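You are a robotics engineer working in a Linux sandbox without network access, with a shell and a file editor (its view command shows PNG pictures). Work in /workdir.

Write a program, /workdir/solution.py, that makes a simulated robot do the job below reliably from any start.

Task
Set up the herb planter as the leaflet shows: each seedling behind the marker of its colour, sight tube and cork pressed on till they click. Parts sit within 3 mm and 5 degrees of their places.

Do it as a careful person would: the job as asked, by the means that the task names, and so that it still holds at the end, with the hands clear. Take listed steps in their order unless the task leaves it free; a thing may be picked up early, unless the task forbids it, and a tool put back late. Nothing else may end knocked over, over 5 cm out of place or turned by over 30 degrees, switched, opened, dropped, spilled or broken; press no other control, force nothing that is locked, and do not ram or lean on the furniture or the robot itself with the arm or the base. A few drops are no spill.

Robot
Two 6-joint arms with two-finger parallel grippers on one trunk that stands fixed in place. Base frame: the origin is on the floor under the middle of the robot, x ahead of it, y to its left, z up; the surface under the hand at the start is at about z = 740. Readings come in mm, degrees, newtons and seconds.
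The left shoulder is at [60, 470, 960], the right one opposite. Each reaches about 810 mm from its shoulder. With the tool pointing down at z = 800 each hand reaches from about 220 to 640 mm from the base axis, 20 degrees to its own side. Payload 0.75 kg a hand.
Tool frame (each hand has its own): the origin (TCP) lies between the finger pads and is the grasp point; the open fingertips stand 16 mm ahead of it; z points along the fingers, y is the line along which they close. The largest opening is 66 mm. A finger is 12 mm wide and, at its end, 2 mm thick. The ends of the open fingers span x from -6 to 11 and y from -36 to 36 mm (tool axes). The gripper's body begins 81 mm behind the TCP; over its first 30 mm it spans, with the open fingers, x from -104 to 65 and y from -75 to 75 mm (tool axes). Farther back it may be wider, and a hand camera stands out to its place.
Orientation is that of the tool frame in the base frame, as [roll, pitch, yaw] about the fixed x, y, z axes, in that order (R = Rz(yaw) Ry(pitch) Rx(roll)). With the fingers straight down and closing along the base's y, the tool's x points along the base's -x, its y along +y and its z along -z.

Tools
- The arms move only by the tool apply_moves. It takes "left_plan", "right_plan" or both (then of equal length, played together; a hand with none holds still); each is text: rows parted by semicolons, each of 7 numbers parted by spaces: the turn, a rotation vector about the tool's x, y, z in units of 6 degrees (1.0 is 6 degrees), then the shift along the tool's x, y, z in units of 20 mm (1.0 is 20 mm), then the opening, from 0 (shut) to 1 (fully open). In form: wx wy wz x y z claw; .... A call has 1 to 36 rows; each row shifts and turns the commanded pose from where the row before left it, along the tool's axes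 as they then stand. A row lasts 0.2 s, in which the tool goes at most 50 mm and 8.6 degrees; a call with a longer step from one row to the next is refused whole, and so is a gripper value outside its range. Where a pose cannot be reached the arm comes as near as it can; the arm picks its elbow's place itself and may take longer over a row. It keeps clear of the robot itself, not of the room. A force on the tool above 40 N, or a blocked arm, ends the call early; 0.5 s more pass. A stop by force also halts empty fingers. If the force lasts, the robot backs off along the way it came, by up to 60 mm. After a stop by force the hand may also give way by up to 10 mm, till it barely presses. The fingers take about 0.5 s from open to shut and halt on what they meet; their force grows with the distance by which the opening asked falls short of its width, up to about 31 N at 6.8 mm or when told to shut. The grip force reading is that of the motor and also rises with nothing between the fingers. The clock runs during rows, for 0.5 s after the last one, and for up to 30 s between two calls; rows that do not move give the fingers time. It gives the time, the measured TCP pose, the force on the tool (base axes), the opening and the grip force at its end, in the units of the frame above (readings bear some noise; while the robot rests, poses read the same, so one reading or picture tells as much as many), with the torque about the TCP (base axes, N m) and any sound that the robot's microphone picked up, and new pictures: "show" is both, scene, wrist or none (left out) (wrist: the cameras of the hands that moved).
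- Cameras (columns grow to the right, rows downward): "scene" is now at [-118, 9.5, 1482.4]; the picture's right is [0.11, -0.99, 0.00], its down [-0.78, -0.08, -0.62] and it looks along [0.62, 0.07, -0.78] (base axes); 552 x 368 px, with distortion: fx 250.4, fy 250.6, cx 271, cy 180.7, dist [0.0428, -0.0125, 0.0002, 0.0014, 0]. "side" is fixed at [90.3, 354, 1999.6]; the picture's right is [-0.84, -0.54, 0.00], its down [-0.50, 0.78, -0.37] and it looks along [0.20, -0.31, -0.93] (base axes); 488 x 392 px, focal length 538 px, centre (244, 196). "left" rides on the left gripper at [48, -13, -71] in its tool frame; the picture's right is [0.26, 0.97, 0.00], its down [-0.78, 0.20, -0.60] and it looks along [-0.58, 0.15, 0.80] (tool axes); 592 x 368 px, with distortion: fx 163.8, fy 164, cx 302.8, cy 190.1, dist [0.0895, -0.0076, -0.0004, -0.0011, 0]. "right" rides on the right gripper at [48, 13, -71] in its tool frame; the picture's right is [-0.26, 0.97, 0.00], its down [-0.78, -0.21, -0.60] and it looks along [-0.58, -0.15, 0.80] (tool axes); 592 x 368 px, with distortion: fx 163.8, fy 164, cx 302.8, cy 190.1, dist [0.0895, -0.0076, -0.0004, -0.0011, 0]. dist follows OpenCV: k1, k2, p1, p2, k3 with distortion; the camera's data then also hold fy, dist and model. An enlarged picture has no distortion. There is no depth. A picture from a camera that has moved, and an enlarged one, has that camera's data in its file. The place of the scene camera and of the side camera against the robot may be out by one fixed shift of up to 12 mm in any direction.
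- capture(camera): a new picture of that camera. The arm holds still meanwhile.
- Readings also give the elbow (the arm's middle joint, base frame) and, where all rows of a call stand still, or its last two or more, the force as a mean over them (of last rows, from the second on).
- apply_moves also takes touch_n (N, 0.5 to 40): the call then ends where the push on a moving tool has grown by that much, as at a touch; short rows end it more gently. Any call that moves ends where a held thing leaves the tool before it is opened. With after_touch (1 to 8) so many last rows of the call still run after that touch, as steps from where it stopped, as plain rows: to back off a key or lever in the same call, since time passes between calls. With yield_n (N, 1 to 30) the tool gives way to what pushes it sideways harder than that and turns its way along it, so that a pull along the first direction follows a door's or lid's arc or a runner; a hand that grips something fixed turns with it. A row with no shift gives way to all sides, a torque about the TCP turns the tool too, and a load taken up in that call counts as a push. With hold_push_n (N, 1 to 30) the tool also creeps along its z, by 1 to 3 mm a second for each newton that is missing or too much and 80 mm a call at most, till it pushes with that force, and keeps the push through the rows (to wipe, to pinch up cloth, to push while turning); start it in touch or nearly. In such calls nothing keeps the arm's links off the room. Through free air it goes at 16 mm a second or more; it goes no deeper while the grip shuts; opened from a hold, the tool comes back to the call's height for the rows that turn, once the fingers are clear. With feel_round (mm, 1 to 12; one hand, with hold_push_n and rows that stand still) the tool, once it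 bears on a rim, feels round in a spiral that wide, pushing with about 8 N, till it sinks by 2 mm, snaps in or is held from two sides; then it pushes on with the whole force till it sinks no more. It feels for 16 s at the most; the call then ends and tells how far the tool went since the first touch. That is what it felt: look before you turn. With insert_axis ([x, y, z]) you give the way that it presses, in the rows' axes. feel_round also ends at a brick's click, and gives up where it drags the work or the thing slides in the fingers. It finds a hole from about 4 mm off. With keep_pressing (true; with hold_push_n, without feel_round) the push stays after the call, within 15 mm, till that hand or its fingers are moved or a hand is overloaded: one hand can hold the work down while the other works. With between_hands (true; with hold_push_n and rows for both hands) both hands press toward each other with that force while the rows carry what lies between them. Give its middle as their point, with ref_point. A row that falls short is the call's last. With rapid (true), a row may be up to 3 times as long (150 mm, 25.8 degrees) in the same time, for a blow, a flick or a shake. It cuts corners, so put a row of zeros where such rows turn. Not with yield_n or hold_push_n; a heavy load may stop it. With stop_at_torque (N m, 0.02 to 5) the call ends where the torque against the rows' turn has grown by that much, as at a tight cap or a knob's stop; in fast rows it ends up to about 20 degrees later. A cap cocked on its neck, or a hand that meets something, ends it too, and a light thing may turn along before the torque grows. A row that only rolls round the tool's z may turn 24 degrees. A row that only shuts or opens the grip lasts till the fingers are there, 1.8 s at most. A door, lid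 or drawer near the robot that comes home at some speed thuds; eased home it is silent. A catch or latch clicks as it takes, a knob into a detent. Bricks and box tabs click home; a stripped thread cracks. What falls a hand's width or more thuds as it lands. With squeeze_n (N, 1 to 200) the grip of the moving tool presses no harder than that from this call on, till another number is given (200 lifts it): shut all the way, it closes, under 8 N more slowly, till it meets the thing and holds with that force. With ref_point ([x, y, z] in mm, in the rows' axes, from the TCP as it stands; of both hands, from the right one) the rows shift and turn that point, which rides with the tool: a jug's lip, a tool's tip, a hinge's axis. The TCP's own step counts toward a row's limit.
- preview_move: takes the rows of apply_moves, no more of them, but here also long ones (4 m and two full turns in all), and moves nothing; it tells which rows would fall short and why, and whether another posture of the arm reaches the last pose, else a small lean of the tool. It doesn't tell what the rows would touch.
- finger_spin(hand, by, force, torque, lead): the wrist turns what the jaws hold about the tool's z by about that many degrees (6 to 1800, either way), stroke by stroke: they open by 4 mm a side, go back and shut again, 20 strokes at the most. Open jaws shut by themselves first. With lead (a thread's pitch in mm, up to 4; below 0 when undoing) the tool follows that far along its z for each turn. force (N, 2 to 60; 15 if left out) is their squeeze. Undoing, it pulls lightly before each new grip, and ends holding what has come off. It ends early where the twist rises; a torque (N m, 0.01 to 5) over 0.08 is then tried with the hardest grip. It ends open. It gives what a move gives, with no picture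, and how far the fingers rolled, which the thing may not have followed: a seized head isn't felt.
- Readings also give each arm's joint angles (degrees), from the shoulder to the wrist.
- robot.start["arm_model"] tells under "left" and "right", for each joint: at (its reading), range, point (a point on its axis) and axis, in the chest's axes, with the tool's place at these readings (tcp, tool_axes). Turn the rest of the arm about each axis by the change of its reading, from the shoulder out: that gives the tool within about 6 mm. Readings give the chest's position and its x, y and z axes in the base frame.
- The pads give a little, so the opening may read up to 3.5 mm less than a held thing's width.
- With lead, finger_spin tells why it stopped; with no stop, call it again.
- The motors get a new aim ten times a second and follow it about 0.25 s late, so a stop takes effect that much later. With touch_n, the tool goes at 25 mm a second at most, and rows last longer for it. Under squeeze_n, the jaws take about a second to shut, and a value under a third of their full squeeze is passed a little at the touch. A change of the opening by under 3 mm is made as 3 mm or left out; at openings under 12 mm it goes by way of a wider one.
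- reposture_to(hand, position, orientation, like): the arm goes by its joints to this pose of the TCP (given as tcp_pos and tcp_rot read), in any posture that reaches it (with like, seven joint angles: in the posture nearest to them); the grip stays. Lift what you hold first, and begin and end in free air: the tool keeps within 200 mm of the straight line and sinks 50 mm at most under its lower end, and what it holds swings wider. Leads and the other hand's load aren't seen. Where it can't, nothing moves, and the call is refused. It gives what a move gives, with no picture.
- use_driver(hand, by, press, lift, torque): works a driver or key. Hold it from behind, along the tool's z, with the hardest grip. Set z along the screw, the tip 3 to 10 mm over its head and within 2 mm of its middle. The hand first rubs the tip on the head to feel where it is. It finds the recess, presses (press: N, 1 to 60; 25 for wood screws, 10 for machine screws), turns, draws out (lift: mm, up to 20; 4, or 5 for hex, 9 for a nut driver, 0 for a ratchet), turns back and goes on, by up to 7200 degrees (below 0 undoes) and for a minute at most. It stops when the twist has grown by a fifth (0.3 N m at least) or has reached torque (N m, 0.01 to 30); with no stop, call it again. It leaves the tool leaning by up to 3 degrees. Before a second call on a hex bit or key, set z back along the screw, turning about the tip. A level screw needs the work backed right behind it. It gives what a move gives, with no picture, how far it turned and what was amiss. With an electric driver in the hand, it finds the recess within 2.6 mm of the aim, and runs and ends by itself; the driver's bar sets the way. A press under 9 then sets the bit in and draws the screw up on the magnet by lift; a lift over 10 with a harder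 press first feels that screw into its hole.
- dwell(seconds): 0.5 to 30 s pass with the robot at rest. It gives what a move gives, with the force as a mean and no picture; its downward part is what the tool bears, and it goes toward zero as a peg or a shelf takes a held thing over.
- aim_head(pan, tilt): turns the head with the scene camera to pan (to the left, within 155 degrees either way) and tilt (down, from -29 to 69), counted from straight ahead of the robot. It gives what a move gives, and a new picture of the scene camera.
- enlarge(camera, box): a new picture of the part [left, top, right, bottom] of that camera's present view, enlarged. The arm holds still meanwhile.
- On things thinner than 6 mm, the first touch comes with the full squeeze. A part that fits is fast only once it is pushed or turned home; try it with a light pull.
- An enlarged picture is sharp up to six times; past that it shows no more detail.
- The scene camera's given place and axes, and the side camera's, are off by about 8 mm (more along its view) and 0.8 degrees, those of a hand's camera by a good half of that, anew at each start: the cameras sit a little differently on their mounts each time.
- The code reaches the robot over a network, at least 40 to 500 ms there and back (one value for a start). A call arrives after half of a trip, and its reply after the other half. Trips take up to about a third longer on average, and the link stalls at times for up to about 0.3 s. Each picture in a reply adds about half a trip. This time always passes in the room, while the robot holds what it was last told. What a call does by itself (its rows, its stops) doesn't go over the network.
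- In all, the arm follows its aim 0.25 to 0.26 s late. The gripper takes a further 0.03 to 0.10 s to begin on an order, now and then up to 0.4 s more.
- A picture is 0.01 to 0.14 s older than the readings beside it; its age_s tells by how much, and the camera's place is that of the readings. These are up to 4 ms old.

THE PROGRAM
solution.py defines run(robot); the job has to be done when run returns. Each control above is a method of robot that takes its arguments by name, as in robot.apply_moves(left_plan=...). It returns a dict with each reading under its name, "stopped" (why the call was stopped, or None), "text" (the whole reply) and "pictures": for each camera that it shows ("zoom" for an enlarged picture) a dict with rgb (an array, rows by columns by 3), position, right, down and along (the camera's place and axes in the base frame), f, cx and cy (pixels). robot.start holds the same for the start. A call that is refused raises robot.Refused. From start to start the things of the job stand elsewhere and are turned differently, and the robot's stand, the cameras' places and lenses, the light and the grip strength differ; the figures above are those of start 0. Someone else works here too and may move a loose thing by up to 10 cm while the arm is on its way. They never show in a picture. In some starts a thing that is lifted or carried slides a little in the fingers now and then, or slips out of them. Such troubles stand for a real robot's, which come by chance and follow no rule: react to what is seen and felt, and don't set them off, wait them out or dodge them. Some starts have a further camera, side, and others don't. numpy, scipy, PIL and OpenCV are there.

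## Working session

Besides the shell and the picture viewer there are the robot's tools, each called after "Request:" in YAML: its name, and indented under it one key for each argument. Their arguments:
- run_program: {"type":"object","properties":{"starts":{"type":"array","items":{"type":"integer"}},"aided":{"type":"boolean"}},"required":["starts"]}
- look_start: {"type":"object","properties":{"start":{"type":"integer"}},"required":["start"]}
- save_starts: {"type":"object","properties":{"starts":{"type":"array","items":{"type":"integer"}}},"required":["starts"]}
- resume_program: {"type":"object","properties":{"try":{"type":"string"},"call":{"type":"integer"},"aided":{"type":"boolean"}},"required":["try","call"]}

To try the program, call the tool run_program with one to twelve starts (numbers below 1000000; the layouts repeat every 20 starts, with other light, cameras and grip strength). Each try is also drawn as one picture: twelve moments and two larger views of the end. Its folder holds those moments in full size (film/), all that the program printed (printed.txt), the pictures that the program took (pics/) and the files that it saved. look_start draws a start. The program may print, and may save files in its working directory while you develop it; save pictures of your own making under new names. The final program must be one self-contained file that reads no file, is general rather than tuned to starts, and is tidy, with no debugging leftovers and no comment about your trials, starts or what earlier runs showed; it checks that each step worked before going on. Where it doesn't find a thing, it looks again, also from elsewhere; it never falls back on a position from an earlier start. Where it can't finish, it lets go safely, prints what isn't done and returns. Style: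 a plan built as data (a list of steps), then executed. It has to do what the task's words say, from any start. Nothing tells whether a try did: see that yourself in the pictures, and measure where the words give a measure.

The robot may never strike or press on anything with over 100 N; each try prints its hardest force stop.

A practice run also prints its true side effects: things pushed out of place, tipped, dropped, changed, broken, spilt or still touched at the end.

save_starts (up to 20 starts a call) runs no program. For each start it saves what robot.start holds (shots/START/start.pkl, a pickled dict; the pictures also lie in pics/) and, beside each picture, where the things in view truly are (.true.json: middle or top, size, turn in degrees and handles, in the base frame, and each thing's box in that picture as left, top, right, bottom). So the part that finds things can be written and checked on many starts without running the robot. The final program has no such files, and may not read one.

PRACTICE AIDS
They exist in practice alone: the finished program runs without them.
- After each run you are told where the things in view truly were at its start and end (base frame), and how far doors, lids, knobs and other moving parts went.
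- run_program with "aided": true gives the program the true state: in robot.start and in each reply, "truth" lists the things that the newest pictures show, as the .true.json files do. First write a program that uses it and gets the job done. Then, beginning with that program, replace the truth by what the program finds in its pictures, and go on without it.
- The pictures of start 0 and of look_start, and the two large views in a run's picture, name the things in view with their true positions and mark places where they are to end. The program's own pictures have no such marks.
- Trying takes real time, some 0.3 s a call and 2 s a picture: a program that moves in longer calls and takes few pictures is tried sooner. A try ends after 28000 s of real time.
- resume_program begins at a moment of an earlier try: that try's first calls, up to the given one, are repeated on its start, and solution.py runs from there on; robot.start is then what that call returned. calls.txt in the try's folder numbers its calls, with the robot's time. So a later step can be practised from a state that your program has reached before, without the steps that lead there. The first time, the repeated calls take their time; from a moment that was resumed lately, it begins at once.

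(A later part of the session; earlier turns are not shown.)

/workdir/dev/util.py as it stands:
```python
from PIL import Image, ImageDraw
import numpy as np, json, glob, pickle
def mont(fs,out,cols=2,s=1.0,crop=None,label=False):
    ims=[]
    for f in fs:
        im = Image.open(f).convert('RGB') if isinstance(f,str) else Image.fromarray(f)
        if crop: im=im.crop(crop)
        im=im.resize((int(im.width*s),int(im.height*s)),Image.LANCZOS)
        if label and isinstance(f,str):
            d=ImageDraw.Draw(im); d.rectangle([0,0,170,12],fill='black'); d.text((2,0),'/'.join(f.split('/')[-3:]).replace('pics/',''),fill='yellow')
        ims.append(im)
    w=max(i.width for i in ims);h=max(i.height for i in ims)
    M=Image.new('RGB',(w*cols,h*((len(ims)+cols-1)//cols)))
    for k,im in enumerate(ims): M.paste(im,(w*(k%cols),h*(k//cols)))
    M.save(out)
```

```bash
cd /workdir && dev/lg 028_start128 110 300 | cut -c1-160
```

```text
#110 PUT deck gap 54.0 h-1 t25
#114 fit1 left d=[-0.9 0.7 0.5 -0.1 -0.5 -0.3] 0.87 | trough [-1.3 -0.3 0 0 0 -0.2] 966/0.91 | deck [0.3 -0.5 -0.9 -0.6 0.1 -0.3] 1455/0.88
#114 off [1 2.7 35.1 0.8 0.1 0.4] gap 54.0 F [-3.8 4.9 -0.9]
#118 fit1 left d=[-0.7 -0.4 0.5 0.1 0 -0.1] 0.86 | trough [-1 -0.3 0 0 0 -0.2] 1012/0.90 | deck [0 0 0 0 0 0] 1455/0.87
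#118 off [0.6 -1.2 33 -0.1 -0.5 -0.2] gap 54.0 F [8.9 -8.6 -2.7]
#119 line_up 1 [0 -0.2 0 0.2 -0.2 -0.1] up 4.8
#122 sink 3 [-1.5 0.5 -7.2 0.7 0.4 -0.1] F [-5.4 4.9 -0.7]
#125 fit1 left d=[0.3 -0.7 -0.2 0.2 0 -0.4] 0.86 | trough [-0.5 -0.6 0 0 0 -0.1] 1112/0.88 | deck [0.1 0.1 0 0.1 0.2 -0.1] 1462/0.89
#125 off [-1.8 0.3 19.6 0.8 0.6 -0.1] gap 54.0 F [-5.4 4.9 -0.7]
#129 fit1 left d=[-0.1 -0.8 0.2 0.1 0 -0.2] 0.84 | trough [-0.3 -0.5 0 0 0 0] 1439/0.87 | deck [0 0 0 0 0 0] 1447/0.88
#129 off [-1 -4 17.5 -2.1 -0.1 -0.2] gap 54.0 F [7.7 -7.7 -3.3]
#130 line_up 1 [0.2 0.2 0 0.5 -0.4 0] up 4.7
#133 sink 3 [0.3 -1.2 1.4 0.5 -0.5 0] F [0.4 -0.7 3.4]
#137 fit1 left d=[0 -0.3 0.1 0 -0.2 -0.2] 0.83 | trough [-0.4 -0.1 0 0 0 -0.1] 1308/0.86 | deck [0 0.1 0.1 0.1 -0.2 0] 1419/0.89
#137 off [1.8 -2.3 19 -2.4 -0.7 0] gap 54.0 F [7.6 -7.3 -3.1]
#139 line_up 2 [-0.2 -0.2 0 -0.2 -0.1 0] up 5.3
#142 sink 3 [-1.8 0.7 -4.7 0.1 0.5 0.1] F [-1.3 1.3 0.1]
#145 fit1 left d=[0.4 -0.2 -0.1 0.1 0.5 0] 0.86 | trough [0.2 -0.3 0 0 0 0.4] 723/0.91 | deck [0.4 -0.3 -0.4 -0.4 0.2 -0.3] 1111/0.82
#145 off [-1.4 -0.7 6.5 -1.5 1.1 0.3] gap 54.0 F [-1.3 1.3 0.1]
#150 fit2 left d=[1.3 0.9 -0.1 -0.2 0.6 0.4] 0.85 | trough [0.4 0.5 0 0 0 -0.1] 1068/0.88 | deck [0 0 0 0.1 -0.1 0.1] 1043/0.85
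#150 off [0.6 0.3 3.6 -0.6 0.1 0.3] gap 54.0 F [-5.6 5.3 2.3]
#151 push 5 [0 1.1 -2 0.3 -0.2 0.4] F [0.2 -1.4 3]
#154 fit1 left d=[0.9 0.2 -0.4 -0.1 0.3 0.3] 0.85 | trough [0.9 0.3 0 0 0 0] 972/0.87 | deck [0.1 0.5 -0.5 0.1 0.3 0.2] 1032/0.90
#154 off [-0.8 1.3 1.8 0.2 0.3 0.2] gap 54.0 F [0.2 -1.4 3]
#159 fit1 left d=[0.7 -0.1 0.2 0 -0.1 -0.1] 0.88 | deck [1.3 -0.7 0.5 0.5 0.3 0] 1214/0.86
#159 off [0.4 1.1 0.5 0.5 0.3 0.3] gap 65.9 F [0.4 -0.4 -2.3]
#159 FETCH tube [575.9 159.5 752] lean 0 left h-35 t25 t 236.5
#161 fit2 left d=[1 -0.3 -0.3 0.1 0 0.4] 0.87 | tube [0 -0.9 0 0 0 0] 83/0.73
#165 fit2 left d=[0.1 0.2 0.4 -0.5 0.2 0.1] 0.86 | tube [0.2 0.4 0 0 0 0] 334/0.81
#166 line_up 1 [-0.3 0 0 0.2 0 0] up 6.3
#167 sink 1 [-1 0.2 -2.1 0.2 0.2 0] F [-3.8 3.5 0.6]
#168 shut 24.5
#170 fit2 left d=[-0.6 0.7 -0.5 -0.7 0 0.1] 0.90 | tube [0.5 -0.2 -1.2 -0.5 -1.9 0.8] 224/0.81
#172 PUT sight tube gap 24.5 h-35 t23
#175 fit2 left d=[0.4 1.2 -0.2 0.1 0.1 -0.1] 0.88 | tube [0.3 -0.5 -0.6 0.2 -0.2 -0.3] 154/0.92
#175 off [-2.3 -1.5 25.4 0 -0.1 -0.1] gap 24.5 F [0.1 0.1 1.4]
#178 fit1 left d=[0.5 0.4 -0.2 0 0.1 0] 0.89 | tube [0.1 0 -0.1 -0.2 -0.1 0.3] 183/0.80
#178 off [2.7 1 12.7 0 -0.6 0.1] gap 24.5 F [1 0.2 1.3]
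#181 line_up 3 [-0.1 -0.3 0 -0.4 0.1 0] up 3.6
#184 sink 3 [0.7 -1.7 1.1 -0.7 -0.1 -0.2] F [-4.1 3.1 6.8]
#187 fit1 left d=[0.1 0 0 0 0.1 0] 0.88 | tube [0 0 0 -0.2 -0.2 0.3] 186/0.83
#187 off [2.3 -1 11.5 -0.4 -0.8 -0.4] gap 24.5 F [6.2 -4.2 -1.6]
#188 line_up 1 [-0.2 0 0 -0.2 0 0] up 5.8
#191 sink 3 [0.4 0.1 -0.3 -0.3 0 -0.2] F [-5 5.7 5.8]
#194 fit1 left d=[0.1 0 -0.2 0 -0.1 0] 0.87 | tube [0.1 -0.1 -0.2 -0.3 0.3 0.5] 189/0.75
#194 off [-0.4 -0.9 10.8 0.2 -0.3 -0.4] gap 24.5 F [1.9 -0.9 -2.1]
#196 line_up 2 [0 0.2 0 0.5 -0.3 0.1] up 6.4
#200 sink 4 [0.8 -0.1 -0.3 0.4 -0.4 0.2] F [-1.3 0.8 9.9]
#203 fit1 left d=[-0.4 -0.3 0.2 0.1 0 0] 0.89 | tube [0.1 0 -0.1 0 0.1 0] 191/0.78
#203 off [-0.2 -0.4 8.6 0 0.1 0.4] gap 24.5 F [1.8 -1.9 -2.7]
#204 line_up 1 [-0.1 0.3 0 0.1 -0.2 0] up 6.3
#207 sink 3 [0.4 -0.4 0.9 0 -0.4 -0.1] F [-5.3 4.7 6.3]
#210 fit1 left d=[0 0.2 0.1 0 0 0.1] 0.90 | tube [0.1 0 -0.1 -0.1 0 0.1] 189/0.78
#210 off [0 -0.4 10.6 -0.1 -0.4 -0.1] gap 24.5 F [4.3 -3.9 -2.1]
#212 line_up 2 [0.1 0.1 0 -0.1 -0.1 0] up 6.7
#216 sink 4 [0.9 0.8 0.1 0.1 -0.4 0.2] F [-3.3 4.6 7.9]
#219 fit1 left d=[-0.3 -0.3 -0.1 0 0 0] 0.89 | tube [0 -0.1 0 -0.2 -0.4 0.2] 195/0.79
#219 off [-0.5 0.3 8.9 0.1 -0.5 0.1] gap 24.5 F [2.3 -2 -2.3]
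#221 line_up 2 [-0.3 -0.1 0 0.1 -0.5 0] up 4.5
#224 sink 3 [0.5 -0.4 0.8 -0.2 -0.7 0.2] F [-1.6 0.9 8.6]
#227 fit1 left d=[0.2 -0.1 0 0 0 0.1] 0.88 | tube [0 0 0 -0.2 -0.2 0.3] 187/0.80
#227 off [1.3 0.8 9.1 -0.1 -0.6 0] gap 24.5 F [-5.1 4.8 0.1]
#229 line_up 2 [0.1 0 0 -0.1 -0.3 0] up 2.6
#232 sink 3 [0.6 0 0.2 0 -0.3 0.1] F [-3.8 3.9 5.3]
#235 fit1 left d=[0 0.2 0 0 0 0] 0.90 | tube [0 0 0 0 0.3 -0.1] 187/0.77
#235 off [-0.5 -2.6 12.2 -0.1 -0.2 -0.2] gap 24.5 F [0.7 -1.1 -2.9]
#237 line_up 2 [-0.1 -0.2 0 0.2 0.1 0] up 7.8
#240 sink 3 [1.3 -0.5 1.5 0.3 -0.1 0.3] F [-6.6 5.8 6.2]
#243 fit1 left d=[-0.3 -0.1 0.2 0 0 0] 0.89 | tube [-0.2 0.1 0.2 0.3 0.5 -0.5] 183/0.82
#243 off [2.5 -1.3 13.8 -0.6 0.3 0.5] gap 24.5 F [7.1 -4.6 -1.9]
#245 line_up 2 [0 0.1 0 -0.2 0.7 0] up 9.0
#248 sink 3 [1.1 -0.5 1.3 -0.4 0.4 0.1] F [-0.9 0.8 10.2]
#251 fit1 left d=[0 0 -0.1 0 -0.1 0] 0.89 | tube [0.2 0.1 -0.1 0.1 0.1 -0.1] 189/0.81
#251 off [0.1 -0.4 11.3 -0.4 -0.4 0] gap 24.5 F [7.3 -6.6 -0.8]
#252 line_up 1 [0 -0.1 0 -0.1 -0.1 0] up 5.7
#255 sink 3 [0.8 0 -0.1 -0.2 -0.3 0.1] F [-4.3 2.7 6.3]
#258 fit1 left d=[-0.2 0.2 -0.2 0 0 0] 0.88 | tube [0 0 -0.1 0 -0.1 0.1] 192/0.76
#258 off [1.4 0.2 7.4 0 -0.4 0.2] gap 24.5 F [-5.4 4.3 1.8]
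#260 line_up 2 [0 0.3 0 0.1 -0.1 0] up 5.3
#263 sink 3 [0.2 0.2 0.9 0.1 0 0.2] F [-3.3 1.9 8.6]
#266 fit1 left d=[-0.1 -0.3 0.2 0 0 0] 0.89 | tube [-0.3 0.2 0.4 0.5 0.6 -0.8] 183/0.86
#266 off [1.1 -1.6 13.5 -0.4 0.5 0.5] gap 24.5 F [7.7 -6.2 -0.5]
#267 line_up 1 [-0.2 -0.2 0 0 1 0] up 7.0
#270 sink 3 [0.6 -1.6 1.3 0 0.6 -0.3] F [0.5 -0.7 8.1]
Trouble: the tube does not go into its place
#275 survey missing ['tube'] 
 TILTED clear sight tube [306.0, 387.0, 1006.0] -58.0 25
#275 PUT sight tube gap 24.5 h-35 t23
#278 fit1 left d=[0.3 0.7 -0.2 -0.1 0 0] 0.89 | tube [0.2 -0.2 -0.3 -0.4 -0.4 0.6] 190/0.84
#278 off [-6.1 -1.7 16.2 1.4 0.3 0] gap 24.5 F [-3.7 2.7 0.4]
#281 fit1 left d=[-0.2 -0.2 0.3 0.1 0.1 0] 0.88 | tube [-0.1 0.1 0.2 0.3 0.6 -0.5] 177/0.90
#281 off [2.6 -3.4 16 -0.8 0.1 0.1] gap 24.5 F [3.5 -2.8 0]
#283 line_up 2 [0.2 -0.2 0 -0.1 0.8 0] up 7.2
#286 sink 3 [0.9 0 0.1 -0.1 0.8 0] F [-3.7 2.9 8.6]
#289 fit1 left d=[0 -0.5 -0.1 0 -0.1 0] 0.88 | tube [0.1 -0.1 -0.1 -0.3 -0.4 0.5] 192/0.74
#289 off [1.7 1 8 0.6 -0.9 -0.2] gap 24.5 F [6.7 -5.6 -1.8]
#290 line_up 1 [-0.1 -0.2 0 0.2 -0.5 0] up 2.4
#293 sink 3 [0.3 0.5 -0.2 0.2 -0.5 -0.1] F [-6.8 5.1 6.2]
#296 fit1 left d=[-0.2 0.2 0.4 0 0 0] 0.88 | tube [-0.2 0.2 0.4 0.4 0.6 -0.6] 183/0.83
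#296 off [0.6 -1 12.9 -0.5 0.3 0.3] gap 24.5 F [6.3 -4.3 -1.2]
#298 line_up 2 [0 0.1 0 -0.1 0.6 0] up 8.4
```

```bash
cd /workdir && cat src/30_vision.py
```

```text
# ---------------------------------------------------------------------------------- vision

SHOWN = 0.55


class View:
    """One picture with its lens. mount is the camera's pose in the frame that bears it.

    drift is how that frame has moved since the first of the pictures that are fitted together.
    """

    def __init__(self, picture, mount=None):
        self.rgb = np.asarray(picture['rgb'])[:, :, :3].astype(np.float32)
        self.size = np.array(self.rgb.shape[1::-1])
        self.focal = np.array([picture['f'], picture.get('fy') or picture['f']], float)
        self.centre = np.array([picture['cx'], picture['cy']], float) - 0.5
        self.dist = np.zeros(5) if picture.get('dist') is None else np.array(picture['dist'], float)
        left, _, right = np.linalg.svd(np.c_[picture['right'], picture['down'], picture['along']])
        self.given = pose(picture['position'], left @ right)
        self.mount, self.drift = np.eye(4) if mount is None else mount, np.eye(4)

    def project(self, points):
        points = carry(inverse(self.mount), points)
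        depth = np.maximum(points[..., 2], 1e-3)
        x, y = points[..., 0] / depth, points[..., 1] / depth
        k1, k2, p1, p2, k3 = self.dist
        rr = np.minimum(x * x + y * y, 5.0)
        gain = 1 + rr * (k1 + rr * (k2 + rr * k3))
        bent = np.stack([x * gain + 2 * p1 * x * y + p2 * (rr + 2 * x * x),
                         y * gain + p1 * (rr + 2 * y * y) + 2 * p2 * x * y], axis=-1)
        return bent * self.focal + self.centre

    def slopes(self, points):
        """How the pixels of points move with the points: an array of 2 x 3 matrices."""
        pixels = self.project(points)
        return np.stack([(self.project(points + 0.01 * way) - pixels) / 0.01
                         for way in np.eye(3)], axis=-1)

    def shows(self, points, margin=4.0):
        pixels = self.project(points)
        return ((pixels > margin) & (pixels < self.size - 1 - margin)).all(axis=-1) \
            & (unit(points - self.mount[:3, 3]) @ self.mount[:3, 2] > 0.4)

    def sample(self, pixels, image=None):
        """The picture's values at an array of pixels (rows by columns by 2)."""
        pixels, image = pixels.astype(np.float32), self.rgb if image is None else image
        return np.hstack([cv2.remap(image, part, None, cv2.INTER_LINEAR,
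                                    borderMode=cv2.BORDER_REPLICATE)
                          for part in np.array_split(pixels, pixels.shape[1] // 30000 + 1, 1)])


class Body:
    """A shape in a fit. Its pose is in the world, or in the bearer's frame if it rides along.

    slack holds how far the pose may be off (3 shifts, 3 turns about the pivot); a body without
    it is fixed. A body moves along with each of its bases. One that is not used only hides others.
    """

    def __init__(self, shape, frame, slack=None, rides=False, used=True, pivot=(0, 0, 0)):
        self.shape, self.pose, self.pivot = shape, frame, pose(pivot)
        self.start = frame @ self.pivot
        self.slack = None if slack is None else np.array(slack, float)
        self.rides, self.used, self.bases = rides, used, []
        self.seen, self.support = 0, 0.0

    @property
    def shows(self):
        """Whether the last fit found the body's edges, as far as they are in view."""
        return self.seen <= 12 or self.support > SHOWN - 0.1

    def before(self, bearer):
        return self.pose if self.rides else inverse(bearer) @ self.pose

    def way_back(self):
        return step_between(self.pose @ self.pivot, self.start)


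def trace(bodies, bearer, eye, rays, ground):
    """The distance, stuff and normal of what each ray meets first, in the bearer's frame."""
    depth, stuff = np.full(len(rays), np.inf), np.full(len(rays), STUFF[ground])
    normal = np.zeros((len(rays), 3))
    for body in bodies:
        frame = body.before(bearer)
        t, kind, facing = body.shape.trace(carry(inverse(frame), eye), rays @ frame[:3, :3])
        first = t < depth
        depth[first], stuff[first] = t[first], kind[first]
        normal[first] = facing[first] @ frame[:3, :3].T
    return depth, stuff, normal * -np.sign((normal * rays).sum(axis=1, keepdims=True))


def likeness(got, sides, leeway):
    """How well the tints on the two sides of edges agree with the stuffs expected there."""
    wanted = tint(TONES[sides])[:, :, None]
    sheen = tint(TONES[STUFF['board']]) - wanted
    share = (((got - wanted) * sheen).sum(axis=-1, keepdims=True)
             / ((sheen ** 2).sum(axis=-1, keepdims=True) + 1e-3)).clip(-0.5, 0.75)
    wanted = wanted + GLOSS[sides][:, :, None, None] * share * sheen
    change = wanted[1] - wanted[0]
    error = np.linalg.norm(got[1] - got[0] - change, axis=-1)
    return np.exp(-0.5 * (error / (0.13 + 0.4 * np.linalg.norm(change, axis=-1))) ** 2
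                  - 0.5 * ((got - wanted) ** 2).sum(axis=(0, 3)) / leeway ** 2)


class Probes:
    """The visible edge points of the bodies in one view, and the colour steps found across them."""

    SPACING = 3.0
    CHOICES = 4

    def __init__(self, view, bearer, bodies, ground='table'):
        self.view, eye, bearer = view, view.mount[:3, 3], bearer @ view.drift
        rows = [np.zeros((0, 11))]
        for index, body in enumerate(bodies):
            frame = body.before(bearer)
            curves = body.shape.edges(carry(inverse(frame), eye)) if body.used else []
            if not curves:
                continue
            local, tangent = (np.vstack(part) for part in zip(*curves))
            number = np.repeat(np.arange(len(curves)), [len(curve[0]) for curve in curves])
            points = carry(frame, local)
            steps = np.linalg.norm(np.diff(view.project(points), axis=0, prepend=0), axis=1)
            run = np.cumsum(steps.clip(0, self.SPACING)) // self.SPACING
            keep = view.shows(points) & (np.diff(run, prepend=-1) > 0)
            rows.append(np.c_[local, points, tangent @ frame[:3, :3].T,
                              0 * number + index, number][keep])
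        rows = np.vstack(rows)
        points, tangent = rows[:, 3:6], rows[:, 6:9]
        length = np.linalg.norm(points - eye, axis=1)
        across = unit(np.cross(points - eye, tangent))
        slopes = view.slopes(points)
        normal = unit(np.einsum('nij,nj->ni', slopes, tangent))[:, ::-1] * (1, -1)
        gain = np.einsum('ni,nij,nj->n', normal, slopes, across)
        normal *= np.sign(gain)[:, None]
        pixel_wide = across / np.maximum(np.abs(gain), 1e-3)[:, None]
        offsets = (0, -1.3, 1.3, -4, 4)
        rays = unit(np.vstack([points - eye + k * pixel_wide for k in offsets]))
        depth, stuff, facing = (part.reshape(len(offsets), len(rows), *part.shape[1:])
                                for part in trace(bodies, bearer, eye, rays, ground))
        front = depth < length - 1.5
        keep = ~front[0] | (~(front[1] & front[2]) & (np.abs(depth[0] - length) < 6))
        keep &= (stuff != STUFF['unknown']).all(axis=0)
        keep &= (stuff[1] != stuff[2]) | ((facing[1] * facing[2]).sum(axis=1) < 0.8) \
            | (np.abs(np.minimum(depth[1], 1e4) - np.minimum(depth[2], 1e4)) > 12)
        self.local, self.sides = rows[keep, :3], stuff[1:3, keep]
        self.body, self.edge = rows[keep, 9].astype(int), (rows[keep, 9:] @ (1000, 1)).astype(int)
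        self.say = np.bincount(self.edge)[self.edge].clip(3) ** -0.5
        self.normal, self.pixel = normal[keep], view.project(points[keep])
        self.gain = np.abs(gain[keep])
        self.found, self.merit = np.zeros((2, len(self.pixel), self.CHOICES))

    def search(self, reach):
        """Finds the colour steps within reach pixels, and rates them by the colours expected."""
        if not len(self.pixel):
            return
        run = np.arange(-reach - 3.5, reach + 3.6, 0.5)
        line = self.pixel[:, None] + run[:, None] * self.normal[:, None]
        along = self.normal[:, None, ::-1] * (1, -1)
        rgb = sum(self.view.sample(line + k * along) for k in (-1.2, 0, 1.2)) / 3
        rgb = cv2.GaussianBlur(rgb, (7, 1), 1.0)
        tone = tones(rgb)
        merit = likeness(tint(np.stack([tone[:, 1:-9], tone[:, 9:-1]])), self.sides, 0.4)
        strength = np.linalg.norm(tone[:, 6:-4] - tone[:, 4:-6], axis=-1)
        merit *= strength ** 2 / (strength ** 2 + 0.09 ** 2)
        rise = np.linalg.norm(rgb[:, 6:-4] - rgb[:, 4:-6], axis=-1)
        low, peak, high = rise[:, :-2], rise[:, 1:-1], rise[:, 2:]
        merit = merit[:, 1:-1] * ((peak >= low) & (peak > high))
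        place = run[6:-6] + 0.25 * (high - low) / np.maximum(2 * peak - low - high, 1e-6)
        best = np.argsort(-merit, axis=1)[:, :self.CHOICES]
        self.merit = np.take_along_axis(merit, best, axis=1)
        self.found = np.where(self.merit > 0, np.take_along_axis(place, best, axis=1), 0.0)

    def match(self, moved, blur, some=slice(None)):
        """Each probe's way to its likeliest step and its trust, were the model moved so far."""
        miss = self.found[some] - moved[..., None]
        weight = self.merit[some] * np.exp(-0.5 * (miss / blur) ** 2)
        total = weight.sum(axis=-1)
        return (weight * miss).sum(axis=-1) / (total + 1e-9), total / (total + 0.15)

    def weights(self, trust, scale):
        """The probes' weights. Those on one edge share its errors, so they count as few."""
        shared = np.bincount(self.edge, trust)[self.edge] / 2.5
        return trust / (0.2 * scale + shared * ((0.15 * self.gain) ** 2 + (0.15 * scale) ** 2))

    def slopes(self, bearer, bodies, loose):
        """How the probes move across their edges with each unknown, and how far they have moved."""
        rows, bearer = np.zeros((len(self.pixel), 6 + 6 * len(loose))), bearer @ self.view.drift
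        outer, points = np.zeros((2, len(self.pixel), 3))
        for index in np.unique(self.body):
            mine = self.body == index
            outer[mine] = carry(bodies[index].pose, self.local[mine])
            points[mine] = carry(bodies[index].before(bearer), self.local[mine])
        moved = ((self.view.project(points) - self.pixel) * self.normal).sum(axis=1)
        pulls = np.einsum('ni,nij->nj', self.normal, self.view.slopes(points))
        for index in np.unique(self.body):
            body, mine = bodies[index], self.body == index
            pull = pulls[mine] if body.rides else pulls[mine] @ bearer[:3, :3].T

            def about(frame):
                return np.c_[pull, np.radians(np.cross(outer[mine] - frame[:3, 3], pull))]

            if not body.rides:
                rows[mine, :6] = -about(bearer)
            for number, mover in enumerate(loose, 1):
                if mover is body or mover in body.bases:
                    rows[mine, 6 * number:6 * number + 6] = about(mover.pose @ mover.pivot)
        return rows, moved

    def best_guess(self, rows, moved, slack, reach):
        """The step of six unknowns, among random ones within their slack, that most edges favour."""
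        some = np.flatnonzero(rows.any(axis=1))
        some = some[::len(some) // 300 + 1]
        random, best = np.random.default_rng(0), np.zeros(6)
        for width in (1.2, 0.5, 0.25) if len(some) else ():
            steps = best + np.vstack([np.zeros(6), random.normal(size=(700, 6))]) * slack * width
            blur = max(1.2, reach * width / 7)
            trust = self.match(moved[some] + steps @ rows[some].T, blur, some)[1]
            cost = ((steps / np.maximum(slack, 1e-3)) ** 2).sum(axis=1)
            best = steps[np.argmax(np.average(trust, 1, self.say[some]) - 0.003 * cost)]
        return best


class Fit:
    """Fits the pose of a camera's bearer, and of the bodies that have slack, to pictures."""

    def __init__(self, bearer, slack, bodies):
        self.start, self.bearer, self.bodies = bearer, bearer, bodies
        self.loose = [body for body in bodies if body.slack is not None]
        self.slacks = np.array([slack] + [body.slack for body in self.loose], float).clip(1e-3)
        self.doubt, self.support = np.diag(self.slacks[0] ** 2), 0.0

    def way_back(self):
        """The steps that lead each pose back to where it started."""
        return np.array([step_between(self.bearer, self.start)]
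                        + [body.way_back() for body in self.loose])

    def nudge(self, steps):
        self.bearer = nudged(self.bearer, steps[0])
        for mover, step in zip(self.loose, steps[1:]):
            change = nudged(mover.pose @ mover.pivot, step) @ inverse(mover.pose @ mover.pivot)
            mover.pose = change @ mover.pose
            for body in self.bodies:
                if mover in body.bases:
                    body.pose, body.start = change @ body.pose, change @ body.start

    def run(self, views, reaches):
        """Runs a round for each of the reaches, which are search ranges in the first view's pixels.

        A first reach of 7 or more begins with a wide search. Each body is told the share of its
        edges that the views show.
        """
        scales = [min(view.focal[0] / views[0].focal[0], 3.0) for view in views]
        for number, reach in enumerate(reaches):
            probes = [Probes(view, self.bearer, self.bodies) for view in views]
            for probe, scale in zip(probes, scales):
                probe.search(np.ceil(reach * scale))
            if number == 0 and reach >= 7:
                self._leap(probes[0], reach)
            for blur in np.geomspace(min(reach / 2.5, 3.0), max(reach / 12, 0.7), 4):
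                self._improve(probes, scales, blur)
        return self

    def _leap(self, probe, reach):
        for index in np.flatnonzero(self.slacks.max(axis=1) > 1):
            rows, moved = probe.slopes(self.bearer, self.bodies, self.loose)
            steps = np.zeros(self.slacks.shape)
            steps[index] = probe.best_guess(rows[:, 6 * index:6 * index + 6], moved,
                                            self.slacks[index], reach)
            self.nudge(steps)

    def _improve(self, probes, scales, blur):
        matrix = np.diag(self.slacks.ravel() ** -2)
        vector, tally = matrix @ self.way_back().ravel(), np.zeros((len(self.bodies), 3))
        for probe, scale in zip(probes, scales):
            rows, moved = probe.slopes(self.bearer, self.bodies, self.loose)
            miss, trust = probe.match(moved, blur * np.sqrt(scale))
            weight = probe.weights(trust, scale)
            matrix += rows.T @ (rows * weight[:, None])
            vector += rows.T @ (miss * weight)
            np.add.at(tally, probe.body, np.c_[trust >= 0, probe.say, probe.say * (trust > 0.45)])
        self.nudge(np.linalg.solve(matrix, vector).reshape(-1, 6))
        self.doubt = np.linalg.inv(matrix)[:6, :6]
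        for body, (seen, total, found) in zip(self.bodies, tally):
            body.seen, body.support = int(seen), found / max(total, 1e-3)
        _, total, found = tally[[not body.rides for body in self.bodies]].sum(axis=0)
        self.support = found / max(total, 5)


def scan(view, camera, shape, attitudes, places, step):
    """Poses of a shape, best first, whose outline shows the right colours in the view.

    Each of the attitudes (poses about the origin) is tried at each of the places, step mm apart.
    """
    middle, found = places.mean(axis=0), []
    wide = 0.8 * step * view.focal[0] / norm(middle - camera[:3, 3])
    tints = tint(tones(cv2.GaussianBlur(view.rgb, (0, 0), 0.4 * wide)))
    for attitude in attitudes:
        probes = Probes(view, camera, [Body(shape, pose(middle) @ attitude)], 'board')
        outline = np.flatnonzero(probes.sides[0] != probes.sides[1])
        spots = places
        for count, kept in ((9, len(places) // 30 + 40), (60, 40)) if len(outline) else ():
            some = outline[np.linspace(0, len(outline) - 1, count).astype(int)]
            pixels = view.project(carry(inverse(camera),
                                        carry(attitude, probes.local[some])[:, None] + spots))
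            got = np.stack([view.sample(pixels + k * probes.normal[some, None], tints)
                            for k in (-wide, wide)])
            contrast = ((got[1] - got[0]) ** 2).sum(axis=-1)
            score = (likeness(got, probes.sides[:, some], 0.25)
                     * contrast / (contrast + 0.05 ** 2)).mean(axis=0)
            order = np.argsort(-score)[:kept]
            spots, score = spots[order], score[order]
        found += [(value, pose(spot) @ attitude) for value, spot in zip(score, spots)]
    return sorted(found, key=lambda entry: -entry[0])


# The straight edges of a finger's outline, with y counted from its tip's inner face.
FINGER_EDGES = [((-4.0, 0.4, 12.7), (-23.9, 5.9, -43.4), 24),
                ((7.3, 3.8, 13.8), (12.6, 14.2, -11.0), 14),
                ((-0.9, 0.1, 16.0), (5.0, 0.1, 16.0), 5)]


def finger_points(points, gap):
    """Points of one finger, as they lie on each of the two at this opening."""
    return [(np.asarray(points, float) + (0, gap / 2, 0)) * (1, sign, 1) for sign in (1, -1)]


def find_mount(given, shots):
    """The hand camera's pose in the tool frame, from the dark outline of the fingers.

    Each shot is a view and the fingers' opening in it. Also returns how sharp the outline is.
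    """
    line = np.vstack([np.linspace(a, b, count) for a, b, count in FINGER_EDGES])
    ahead = np.vstack([np.tile(np.subtract(b, a), (count, 1)) for a, b, count in FINGER_EDGES])
    brights = [cv2.GaussianBlur(view.rgb.max(axis=2), (0, 0), 0.8) for view, _ in shots]

    def outline(step, offset=0.0):
        pixels = []
        for view, gap in shots:
            view.mount = nudged(given, step)
            pixels.append(view.project(np.vstack(finger_points(line + offset, gap))))
        return np.array(pixels)

    def across(pixels, run):
        return np.array([view.sample(points[:, None] + run[:, None] * normal[:, None], bright)
                         for (view, _), bright, points, normal
                         in zip(shots, brights, pixels, normals)])

    step = np.zeros(6)
    normals = unit(outline(step, 0.01 * ahead) - outline(step))[..., ::-1] * (1, -1)
    normals *= np.sign(((outline(step) - outline(step, (6, 3, -5) - line)) * normals).sum(
        axis=-1, keepdims=True))
    shifts, score = np.mgrid[-16:16.1:1.0, -12:12.1:1.0, -18:18.1:1.5].reshape(3, -1).T, 0
    for (view, gap), bright, normal in zip(shots, brights, normals):
        pixels = view.project(np.vstack(finger_points(line, gap)) - shifts[:, None])
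        outside, inside = (tones(view.sample(pixels + k * normal, bright)) for k in (3, -3))
        score = score + (outside - inside).clip(-0.3, 0.5).mean(axis=1)
    step[:3] = shifts[score.argmax()]
    prior = 1 / np.array([7, 7, 7, 0.35, 0.35, 0.35]) ** 2
    for reach in (6, 4, 3, 3, 3):
        pixels, run = outline(step), np.arange(-reach, reach + 0.01, 0.25)
        level = across(pixels, run).reshape(-1, len(run))
        rise = (level[:, 4:] - level[:, :-4]) * np.exp(-0.5 * (run[2:-2] / reach) ** 2)
        miss = run[2:-2][rise.argmax(axis=1)]
        weight = (rise.max(axis=1) / 15).clip(0, 1) / (1 + (miss * 5 / reach) ** 2)
        rows = np.array([((outline(step + 0.01 * way) - pixels) * normals).sum(axis=-1).ravel()
                         for way in np.eye(6)]).T / 0.01
        step = step + np.linalg.solve(
            rows.T @ (rows * weight[:, None]) / len(shots) + np.diag(prior),
            rows.T @ (miss * weight) / len(shots) - prior * step)
    return nudged(given, step), np.percentile(weight.reshape(-1, len(line)).mean(axis=0), 25)


def finger_masks(gap):
    """Rough solids round the fingers, which hide what lies behind them."""
    blade = [(x, y, 16.5) for x in (-3.3, 7.4) for y in (-0.2, 3.2)] \
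        + [(x, y, -50) for x in (-27, 19) for y in (6.0, 30)]
    bulge = [(x, y, z) for x, z in ((8, -34), (28, -48), (28, -58), (-28, -80), (15, -80))
             for y in (5.5, 35 - 0.4 * abs(x))]
    shape = Shape()
    for points in finger_points(blade, gap) + finger_points(bulge, gap):
        shape.hull('unknown', points)
    return Body(shape, np.eye(4), rides=True, used=False)
```

```bash
cd /workdir && cat src/20_shapes.py; cat dev/show.py dev/st.py; dev/lg 028_start128 298 440 | grep -v fit | cut -c1-120 | tail -32
```

```text
# ---------------------------------------------------------------------------------- shapes

COLOURS = {
    'board': (205, 180, 155), 'blue': (52, 78, 128), 'bamboo': (196, 128, 64),
    'clay': (200, 86, 58), 'walnut': (135, 84, 50), 'cork': (205, 148, 92),
    'red': (225, 48, 40), 'white': (225, 200, 185), 'glass': (150, 150, 148),
    'purple': (100, 44, 105), 'yellow': (200, 148, 30), 'orange': (205, 80, 26),
    'soil': (84, 60, 48), 'table': (205, 160, 122), 'unknown': (128, 128, 128),
}
STUFF = {name: index for index, name in enumerate(COLOURS)}


def tones(rgb):
    """Logarithmic colour, in which light and colour cast are mere offsets."""
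    return np.log(np.asarray(rgb, np.float32) + 12.0)


def tint(tone):
    return tone - tone.mean(axis=-1, keepdims=True)


TONES = tones(list(COLOURS.values()))
GLOSS = np.array([name in ('blue', 'purple', 'yellow', 'orange', 'red') for name in COLOURS])


class Shape:
    """The surfaces of a thing, to trace rays and gaps, and the edges that pictures show of it."""

    def __init__(self):
        self.bands, self.blocks, self.limbs, self.curves = [], [], [], []
        self.corners = np.zeros((0, 3))

    def lathe(self, stuff, profile, rings=(), limbs=(), at=(0, 0)):
        """A turned surface; rings and limbs number the profile's points and spans that show."""
        for index, ((r0, z0), (r1, z1)) in enumerate(zip(profile, profile[1:])):
            self.bands.append((*at, r0, z0, r1, z1, STUFF[stuff]))
            if index in limbs:
                self.limbs.append((*at, r0, z0, r1, z1))
        for index in rings:
            self.ring(*profile[index], at)
        radius, heights = max(r for r, _ in profile), [z for _, z in profile]
        self._extend([at[0] - radius, at[1] - radius, min(heights)],
                     [at[0] + radius, at[1] + radius, max(heights)])
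        return self

    def hull(self, stuff, points, holes=()):
        """A convex solid, with upright holes (x, y, radius) through it."""
        planes = np.unique(np.round(ConvexHull(points).equations, 6), axis=0)
        self.blocks.append((planes, STUFF[stuff], holes))
        self._extend(*points)
        return self

    def box(self, stuff, xs, ys, zs, holes=()):
        return self.hull(stuff, [(x, y, z) for x in xs for y in ys for z in zs], holes)

    def ring(self, radius, height, at=(0, 0)):
        angle = np.linspace(0, 2 * np.pi, max(24, int(radius * 8)), endpoint=False)
        cos, sin = np.cos(angle), np.sin(angle)
        self.curves.append((np.c_[at[0] + radius * cos, at[1] + radius * sin, 0 * cos + height],
                            np.c_[-sin, cos, 0 * cos]))
        return self

    def line(self, start, end, trim=0.7):
        self.curves.append(self._line(start, end, trim))
        return self

    def frame(self, xs, ys, height, trim=0.7):
        """The four edges of a level rectangle."""
        for x in xs:
            self.line((x, ys[0], height), (x, ys[1], height), trim)
        for y in ys:
            self.line((xs[0], y, height), (xs[1], y, height), trim)
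        return self

    @staticmethod
    def _line(start, end, trim):
        start, end = np.array(start, float), np.array(end, float)
        length, way = norm(end - start), unit(end - start)
        run = np.linspace(trim, length - trim, max(3, int(length / 0.8)))
        return start + run[:, None] * way, np.tile(way, (len(run), 1))

    def _extend(self, *points):
        self.corners = np.vstack([self.corners, points])
        self.low, self.high = self.corners.min(axis=0), self.corners.max(axis=0)

    def edges(self, eye):
        """Points and tangents of each edge, with the outlines of round faces as seen from eye."""
        curves = list(self.curves)
        for x, y, r0, z0, r1, z1 in self.limbs:
            reach = max(np.hypot(eye[0] - x, eye[1] - y), 1e-6)
            cos = (r0 + (r1 - r0) * (eye[2] - z0) / (z1 - z0)) / reach
            for sign in (1, -1) if abs(cos) < 0.97 else ():
                angle = np.arctan2(eye[1] - y, eye[0] - x) + sign * np.arccos(cos)
                curves.append(self._line(*[(x + r * np.cos(angle), y + r * np.sin(angle), z)
                                           for r, z in ((r0, z0), (r1, z1))], 0.7))
        return curves

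    def cloud(self):
        """Some points of the shape's edges."""
        return np.vstack([points[::8] for points, _ in self.curves])

    def clearance(self, points):
        """A lower bound of each point's distance from the shape, with its hollows filled."""
        gaps = [(points @ planes[:, :3].T + planes[:, 3]).max(axis=1)
                for planes, _, _ in self.blocks]
        for x, y, r0, z0, r1, z1, _ in self.bands:
            gaps.append(np.maximum(np.hypot(points[:, 0] - x, points[:, 1] - y) - max(r0, r1),
                                   np.abs(points[:, 2] - (z0 + z1) / 2) - abs(z1 - z0) / 2))
        return np.min(gaps, axis=0)

    def trace(self, eye, rays):
        """For each unit ray from eye: the distance to the first surface, its stuff and normal."""
        depth, stuff = np.full(len(rays), np.inf), np.full(len(rays), -1)
        normal = np.zeros((len(rays), 3))
        rays = np.where(np.abs(rays) < 1e-9, 1e-9, rays)
        ends = np.stack([(self.low - 0.1 - eye) / rays, (self.high + 0.1 - eye) / rays])
        near = np.flatnonzero(ends.max(axis=0).min(axis=1) > ends.min(axis=0).max(axis=1).clip(0))
        if not len(near):
            return depth, stuff, normal
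        rays = rays[near]

        def hit(t, valid, kind, facing):
            valid = valid & (t > 0) & (t < depth[near])
            depth[near[valid]], stuff[near[valid]] = t[valid], kind
            normal[near[valid]] = np.broadcast_to(facing, rays.shape)[valid]

        for x, y, r0, z0, r1, z1, kind in self.bands:
            flat = eye[:2] - (x, y)
            if z0 == z1:
                t = (z0 - eye[2]) / rays[:, 2]
                radius = np.linalg.norm(flat + t[:, None] * rays[:, :2], axis=1)
                hit(t, (radius - r0) * (radius - r1) <= 0, kind, UP)
                continue
            slope = (r1 - r0) / (z1 - z0)
            r_eye, r_ray = r0 + slope * (eye[2] - z0), slope * rays[:, 2]
            a = (rays[:, :2] ** 2).sum(axis=1) - r_ray ** 2 + 1e-12
            b = rays[:, :2] @ flat - r_eye * r_ray
            square = b * b - a * (flat @ flat - r_eye ** 2)
            for sign in (1, -1):
                t = (sign * np.sqrt(square.clip(0)) - b) / a
                z = eye[2] + t * rays[:, 2]
                out = np.c_[unit(flat + t[:, None] * rays[:, :2]), 0 * t - slope]
                hit(t, (square > 0) & ((z - z0) * (z - z1) <= 0), kind, unit(out))
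        for planes, kind, holes in self.blocks:
            slant = rays @ planes[:, :3].T + 1e-12
            t = -(planes[:, :3] @ eye + planes[:, 3]) / slant
            entries = np.where(slant < 0, t, -np.inf)
            entry = entries.max(axis=1)
            valid = entry < np.where(slant > 0, t, np.inf).min(axis=1)
            for x, y, radius in holes:
                valid &= np.linalg.norm(eye[:2] + entry[:, None] * rays[:, :2] - (x, y),
                                        axis=1) > radius
            hit(entry, valid, kind, planes[entries.argmax(axis=1), :3])
        return depth, stuff, normal


"""show.py RUN CALL... : overlay of logged fits"""
from lib import *
def bodies_of(e):
    out=[]
    for b in e['bodies']:
        if b['name']: out.append(Body(KINDS[b['name']].shape,b['pose'],None,b['rides'],b['used']))
        else: out.append(finger_masks(e['gap']))
    return out
def picmap(run):
    cs=[int(l.split()[0]) for l in open(run+'/calls.txt') if l.split() and l.split()[-1] in('aim_head','capture','enlarge')]
    ps=sorted((p for p in glob.glob(run+'/pics/*.png') if not os.path.basename(p).startswith('000')),key=lambda p:int(os.path.basename(p).split('_')[0]))
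    return dict(zip(cs,ps))
def views_of(run,e):
    m=picmap(run)
    V=[View(loadpic(m[c]),e['mount']) for c in e['calls']]
    for v in V[1:]: v.drift=v.mount@inverse(V[0].given)@v.given@inverse(v.mount)
    return V
if __name__=='__main__':
    run=glob.glob('/workdir/runs/'+sys.argv[1])[0]; L=pickle.load(open(run+'/log.pkl','rb')); ims=[]
    raw='raw' in sys.argv
    for c in sys.argv[2:]:
        if not c.isdigit(): continue
        e=[e for e in L if int(c) in e['calls']][-1]
        v=views_of(run,e)[e['calls'].index(int(c))]
        ims.append(cv2.resize(v.rgb.astype(np.uint8),None,fx=1.3,fy=1.3) if raw else draw(v,e["out"][0],bodies_of(e),1.3))
    h=max(i.shape[0] for i in ims); w=max(i.shape[1] for i in ims)
    ims=[np.pad(i,((0,h-i.shape[0]),(0,w-i.shape[1]),(0,0))) for i in ims]
    if len(ims)%2 and len(ims)>1: ims.append(0*ims[0])
    im=np.vstack([np.hstack(ims[i:i+2]) for i in range(0,len(ims),2)])
    Image.fromarray(im).save('/workdir/dev/o.png')
from lib import *
import io
class _U(pickle.Unpickler):
    def persistent_load(s, p): return {'robot': lambda: None, 'kind': lambda: KINDS[p[1]], 'step': lambda: PLAN[p[1]], 'cls': lambda: globals()[p[1]]}[p[0]]()
def state(run,call=None):
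    S=pickle.load(open(glob.glob('/workdir/runs/%s/states.pkl'%run)[0],'rb'))
    call=max(c for c in S if call is None or c<=call)
    j=Job.__new__(Job);j.__dict__.update(_U(io.BytesIO(S[call])).load());return j,call
def desc(T): return 'h%.0f t%.0f' % (np.degrees(np.arctan2(-T[0, 1], T[1, 1])), np.degrees(np.arccos(-T[2, 2])))
#349 line_up 2 [0 0 0 0 -0.4 0] up 7.2
#352 sink 3 [0.3 -0.5 0.9 0 -0.4 0] F [-2.2 2.1 9.7]
#355 off [0.6 0.1 10.9 -0.5 0.8 0.6] gap 24.5 F [7 -5.6 -0.1]
#356 line_up 1 [0.3 0.1 0 -0.2 0.9 0] up 5.7
#360 sink 4 [0.8 0.1 -0.7 0 1 0] F [-6.7 6.4 7.4]
#363 off [2.9 -0.3 11.9 -0.1 -1.7 -0.3] gap 24.5 F [7.5 -6.4 -0.6]
#364 line_up 1 [0 -0.2 0 -0.1 -1.2 0] up 6.7
#367 sink 3 [1 -1.5 1.3 -0.2 -1.2 -0.2] F [-0.4 0.5 9.4]
#370 off [-1 -1.1 9.2 -0.2 0.6 0.2] gap 24.5 F [0.8 -0.3 -3.7]
#372 line_up 2 [0.2 0.2 0 0.1 0.7 0] up 7.1
#375 sink 3 [-0.1 1.4 -3.4 0.4 0.9 0.3] F [-5.9 4.6 1]
#377 off [-0.7 1.2 2.3 0.5 1.2 0.2] gap 24.5 F [-5.9 4.6 1]
#380 off [0 0.3 2.1 0.2 -0.1 -0.3] gap 24.5 F [3.4 -2.1 1.8]
#385 off [-0.7 0.4 1.2 0.2 -0.5 -0.4] gap 37.4 F [0.5 0.2 -3.4]
#385 PRESS tube
#389 line_up 1 [0.2 -0.2 0 0.2 -0.1 0] up 10.3
#392 sink 3 [1 -1.4 2.9 -0.4 -0.4 -0.2] F [-4.7 3.7 4.9]
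#393 push 8 [0.6 -0.3 2.4 0.1 -0.2 -0.3] F [-1.1 0.2 13.7]
 #394 ['heard: snap']
#394 push 13 [0.3 -0.3 1.6 0 -0.1 -0.3] F [2.9 -2.8 16]
#396 FETCH cork [505.8 161.5 752] lean 0 left h-35 t20 t 578.8
#405 line_up 3 [0 0.1 0 0.8 0.2 0.1] up 6.2
#406 sink 1 [0.8 0.4 -0.8 0.8 0 0.1] F [-1.2 0.9 1.3]
#407 shut 30.2
#411 PUT stop (np.float64(-45.0), np.float64(-20.0), np.float64(0.0)) gap 30.2 h-55 t22
#414 off [0.1 -3.5 16 -0.1 -0.4 -0.3] gap 30.2 F [0.6 -0.5 2.1]
#417 off [2 -1.1 0.7 0.4 0.5 0.4] gap 30.2 F [-0.3 -1.6 8]
#422 off [3.4 -1.3 -0.2 0.5 0.4 0.6] gap 43.2 F [1.6 -2.3 -2.9]
#422 FETCH cork [428 -62 752] lean 0 right h80 t15 t 621.9
#435 line_up 6 [-0.2 0.2 0 -0.2 0.2 0] up 5.7
#436 sink 1 [0.6 1.3 0.8 0.1 -0.1 0] F [0.5 -0.5 1.5]
#437 shut 30.2
```

```bash
cd /workdir/dev && cat lib.py && python3 show.py 028_start128 178 203 258 377 && cp o.png o1.png && python3 show.py 028_start128 178 203 258 377 raw
```

```text
import glob, json, pickle, sys, os
import numpy as np
from PIL import Image
sys.path.insert(0,'/workdir/dev')
from util import mont
np.set_printoptions(precision=2, suppress=True, linewidth=200)
for f in sorted(glob.glob('/workdir/src/[1-8]*.py')):
    exec(compile(open(f).read(),f,'exec'),globals())
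def loadpic(f):
    c=json.load(open(f[:-4]+'.json')); c['rgb']=np.array(Image.open(f).convert('RGB')); return c
def draw(view,camera,bodies,s=2,reach=3):
    im=cv2.resize(view.rgb.astype(np.uint8),None,fx=s,fy=s,interpolation=cv2.INTER_CUBIC)
    p=Probes(view,camera,bodies); p.search(reach)
    miss,trust=p.match(np.zeros(len(p.pixel)),1.0)
    for u,t in zip(p.pixel,trust):
        x,y=(u+0.5)*s-0.5
        cv2.circle(im,(int(round(x*16)),int(round(y*16))),14,(0,255,0) if t>0.45 else (255,0,255),-1,cv2.LINE_AA,4)
    return im
def tcp(o,side): return pose(o[side+'_tcp_pos'],Rotation.from_euler('xyz',o[side+'_tcp_rot'],degrees=True).as_matrix())
```

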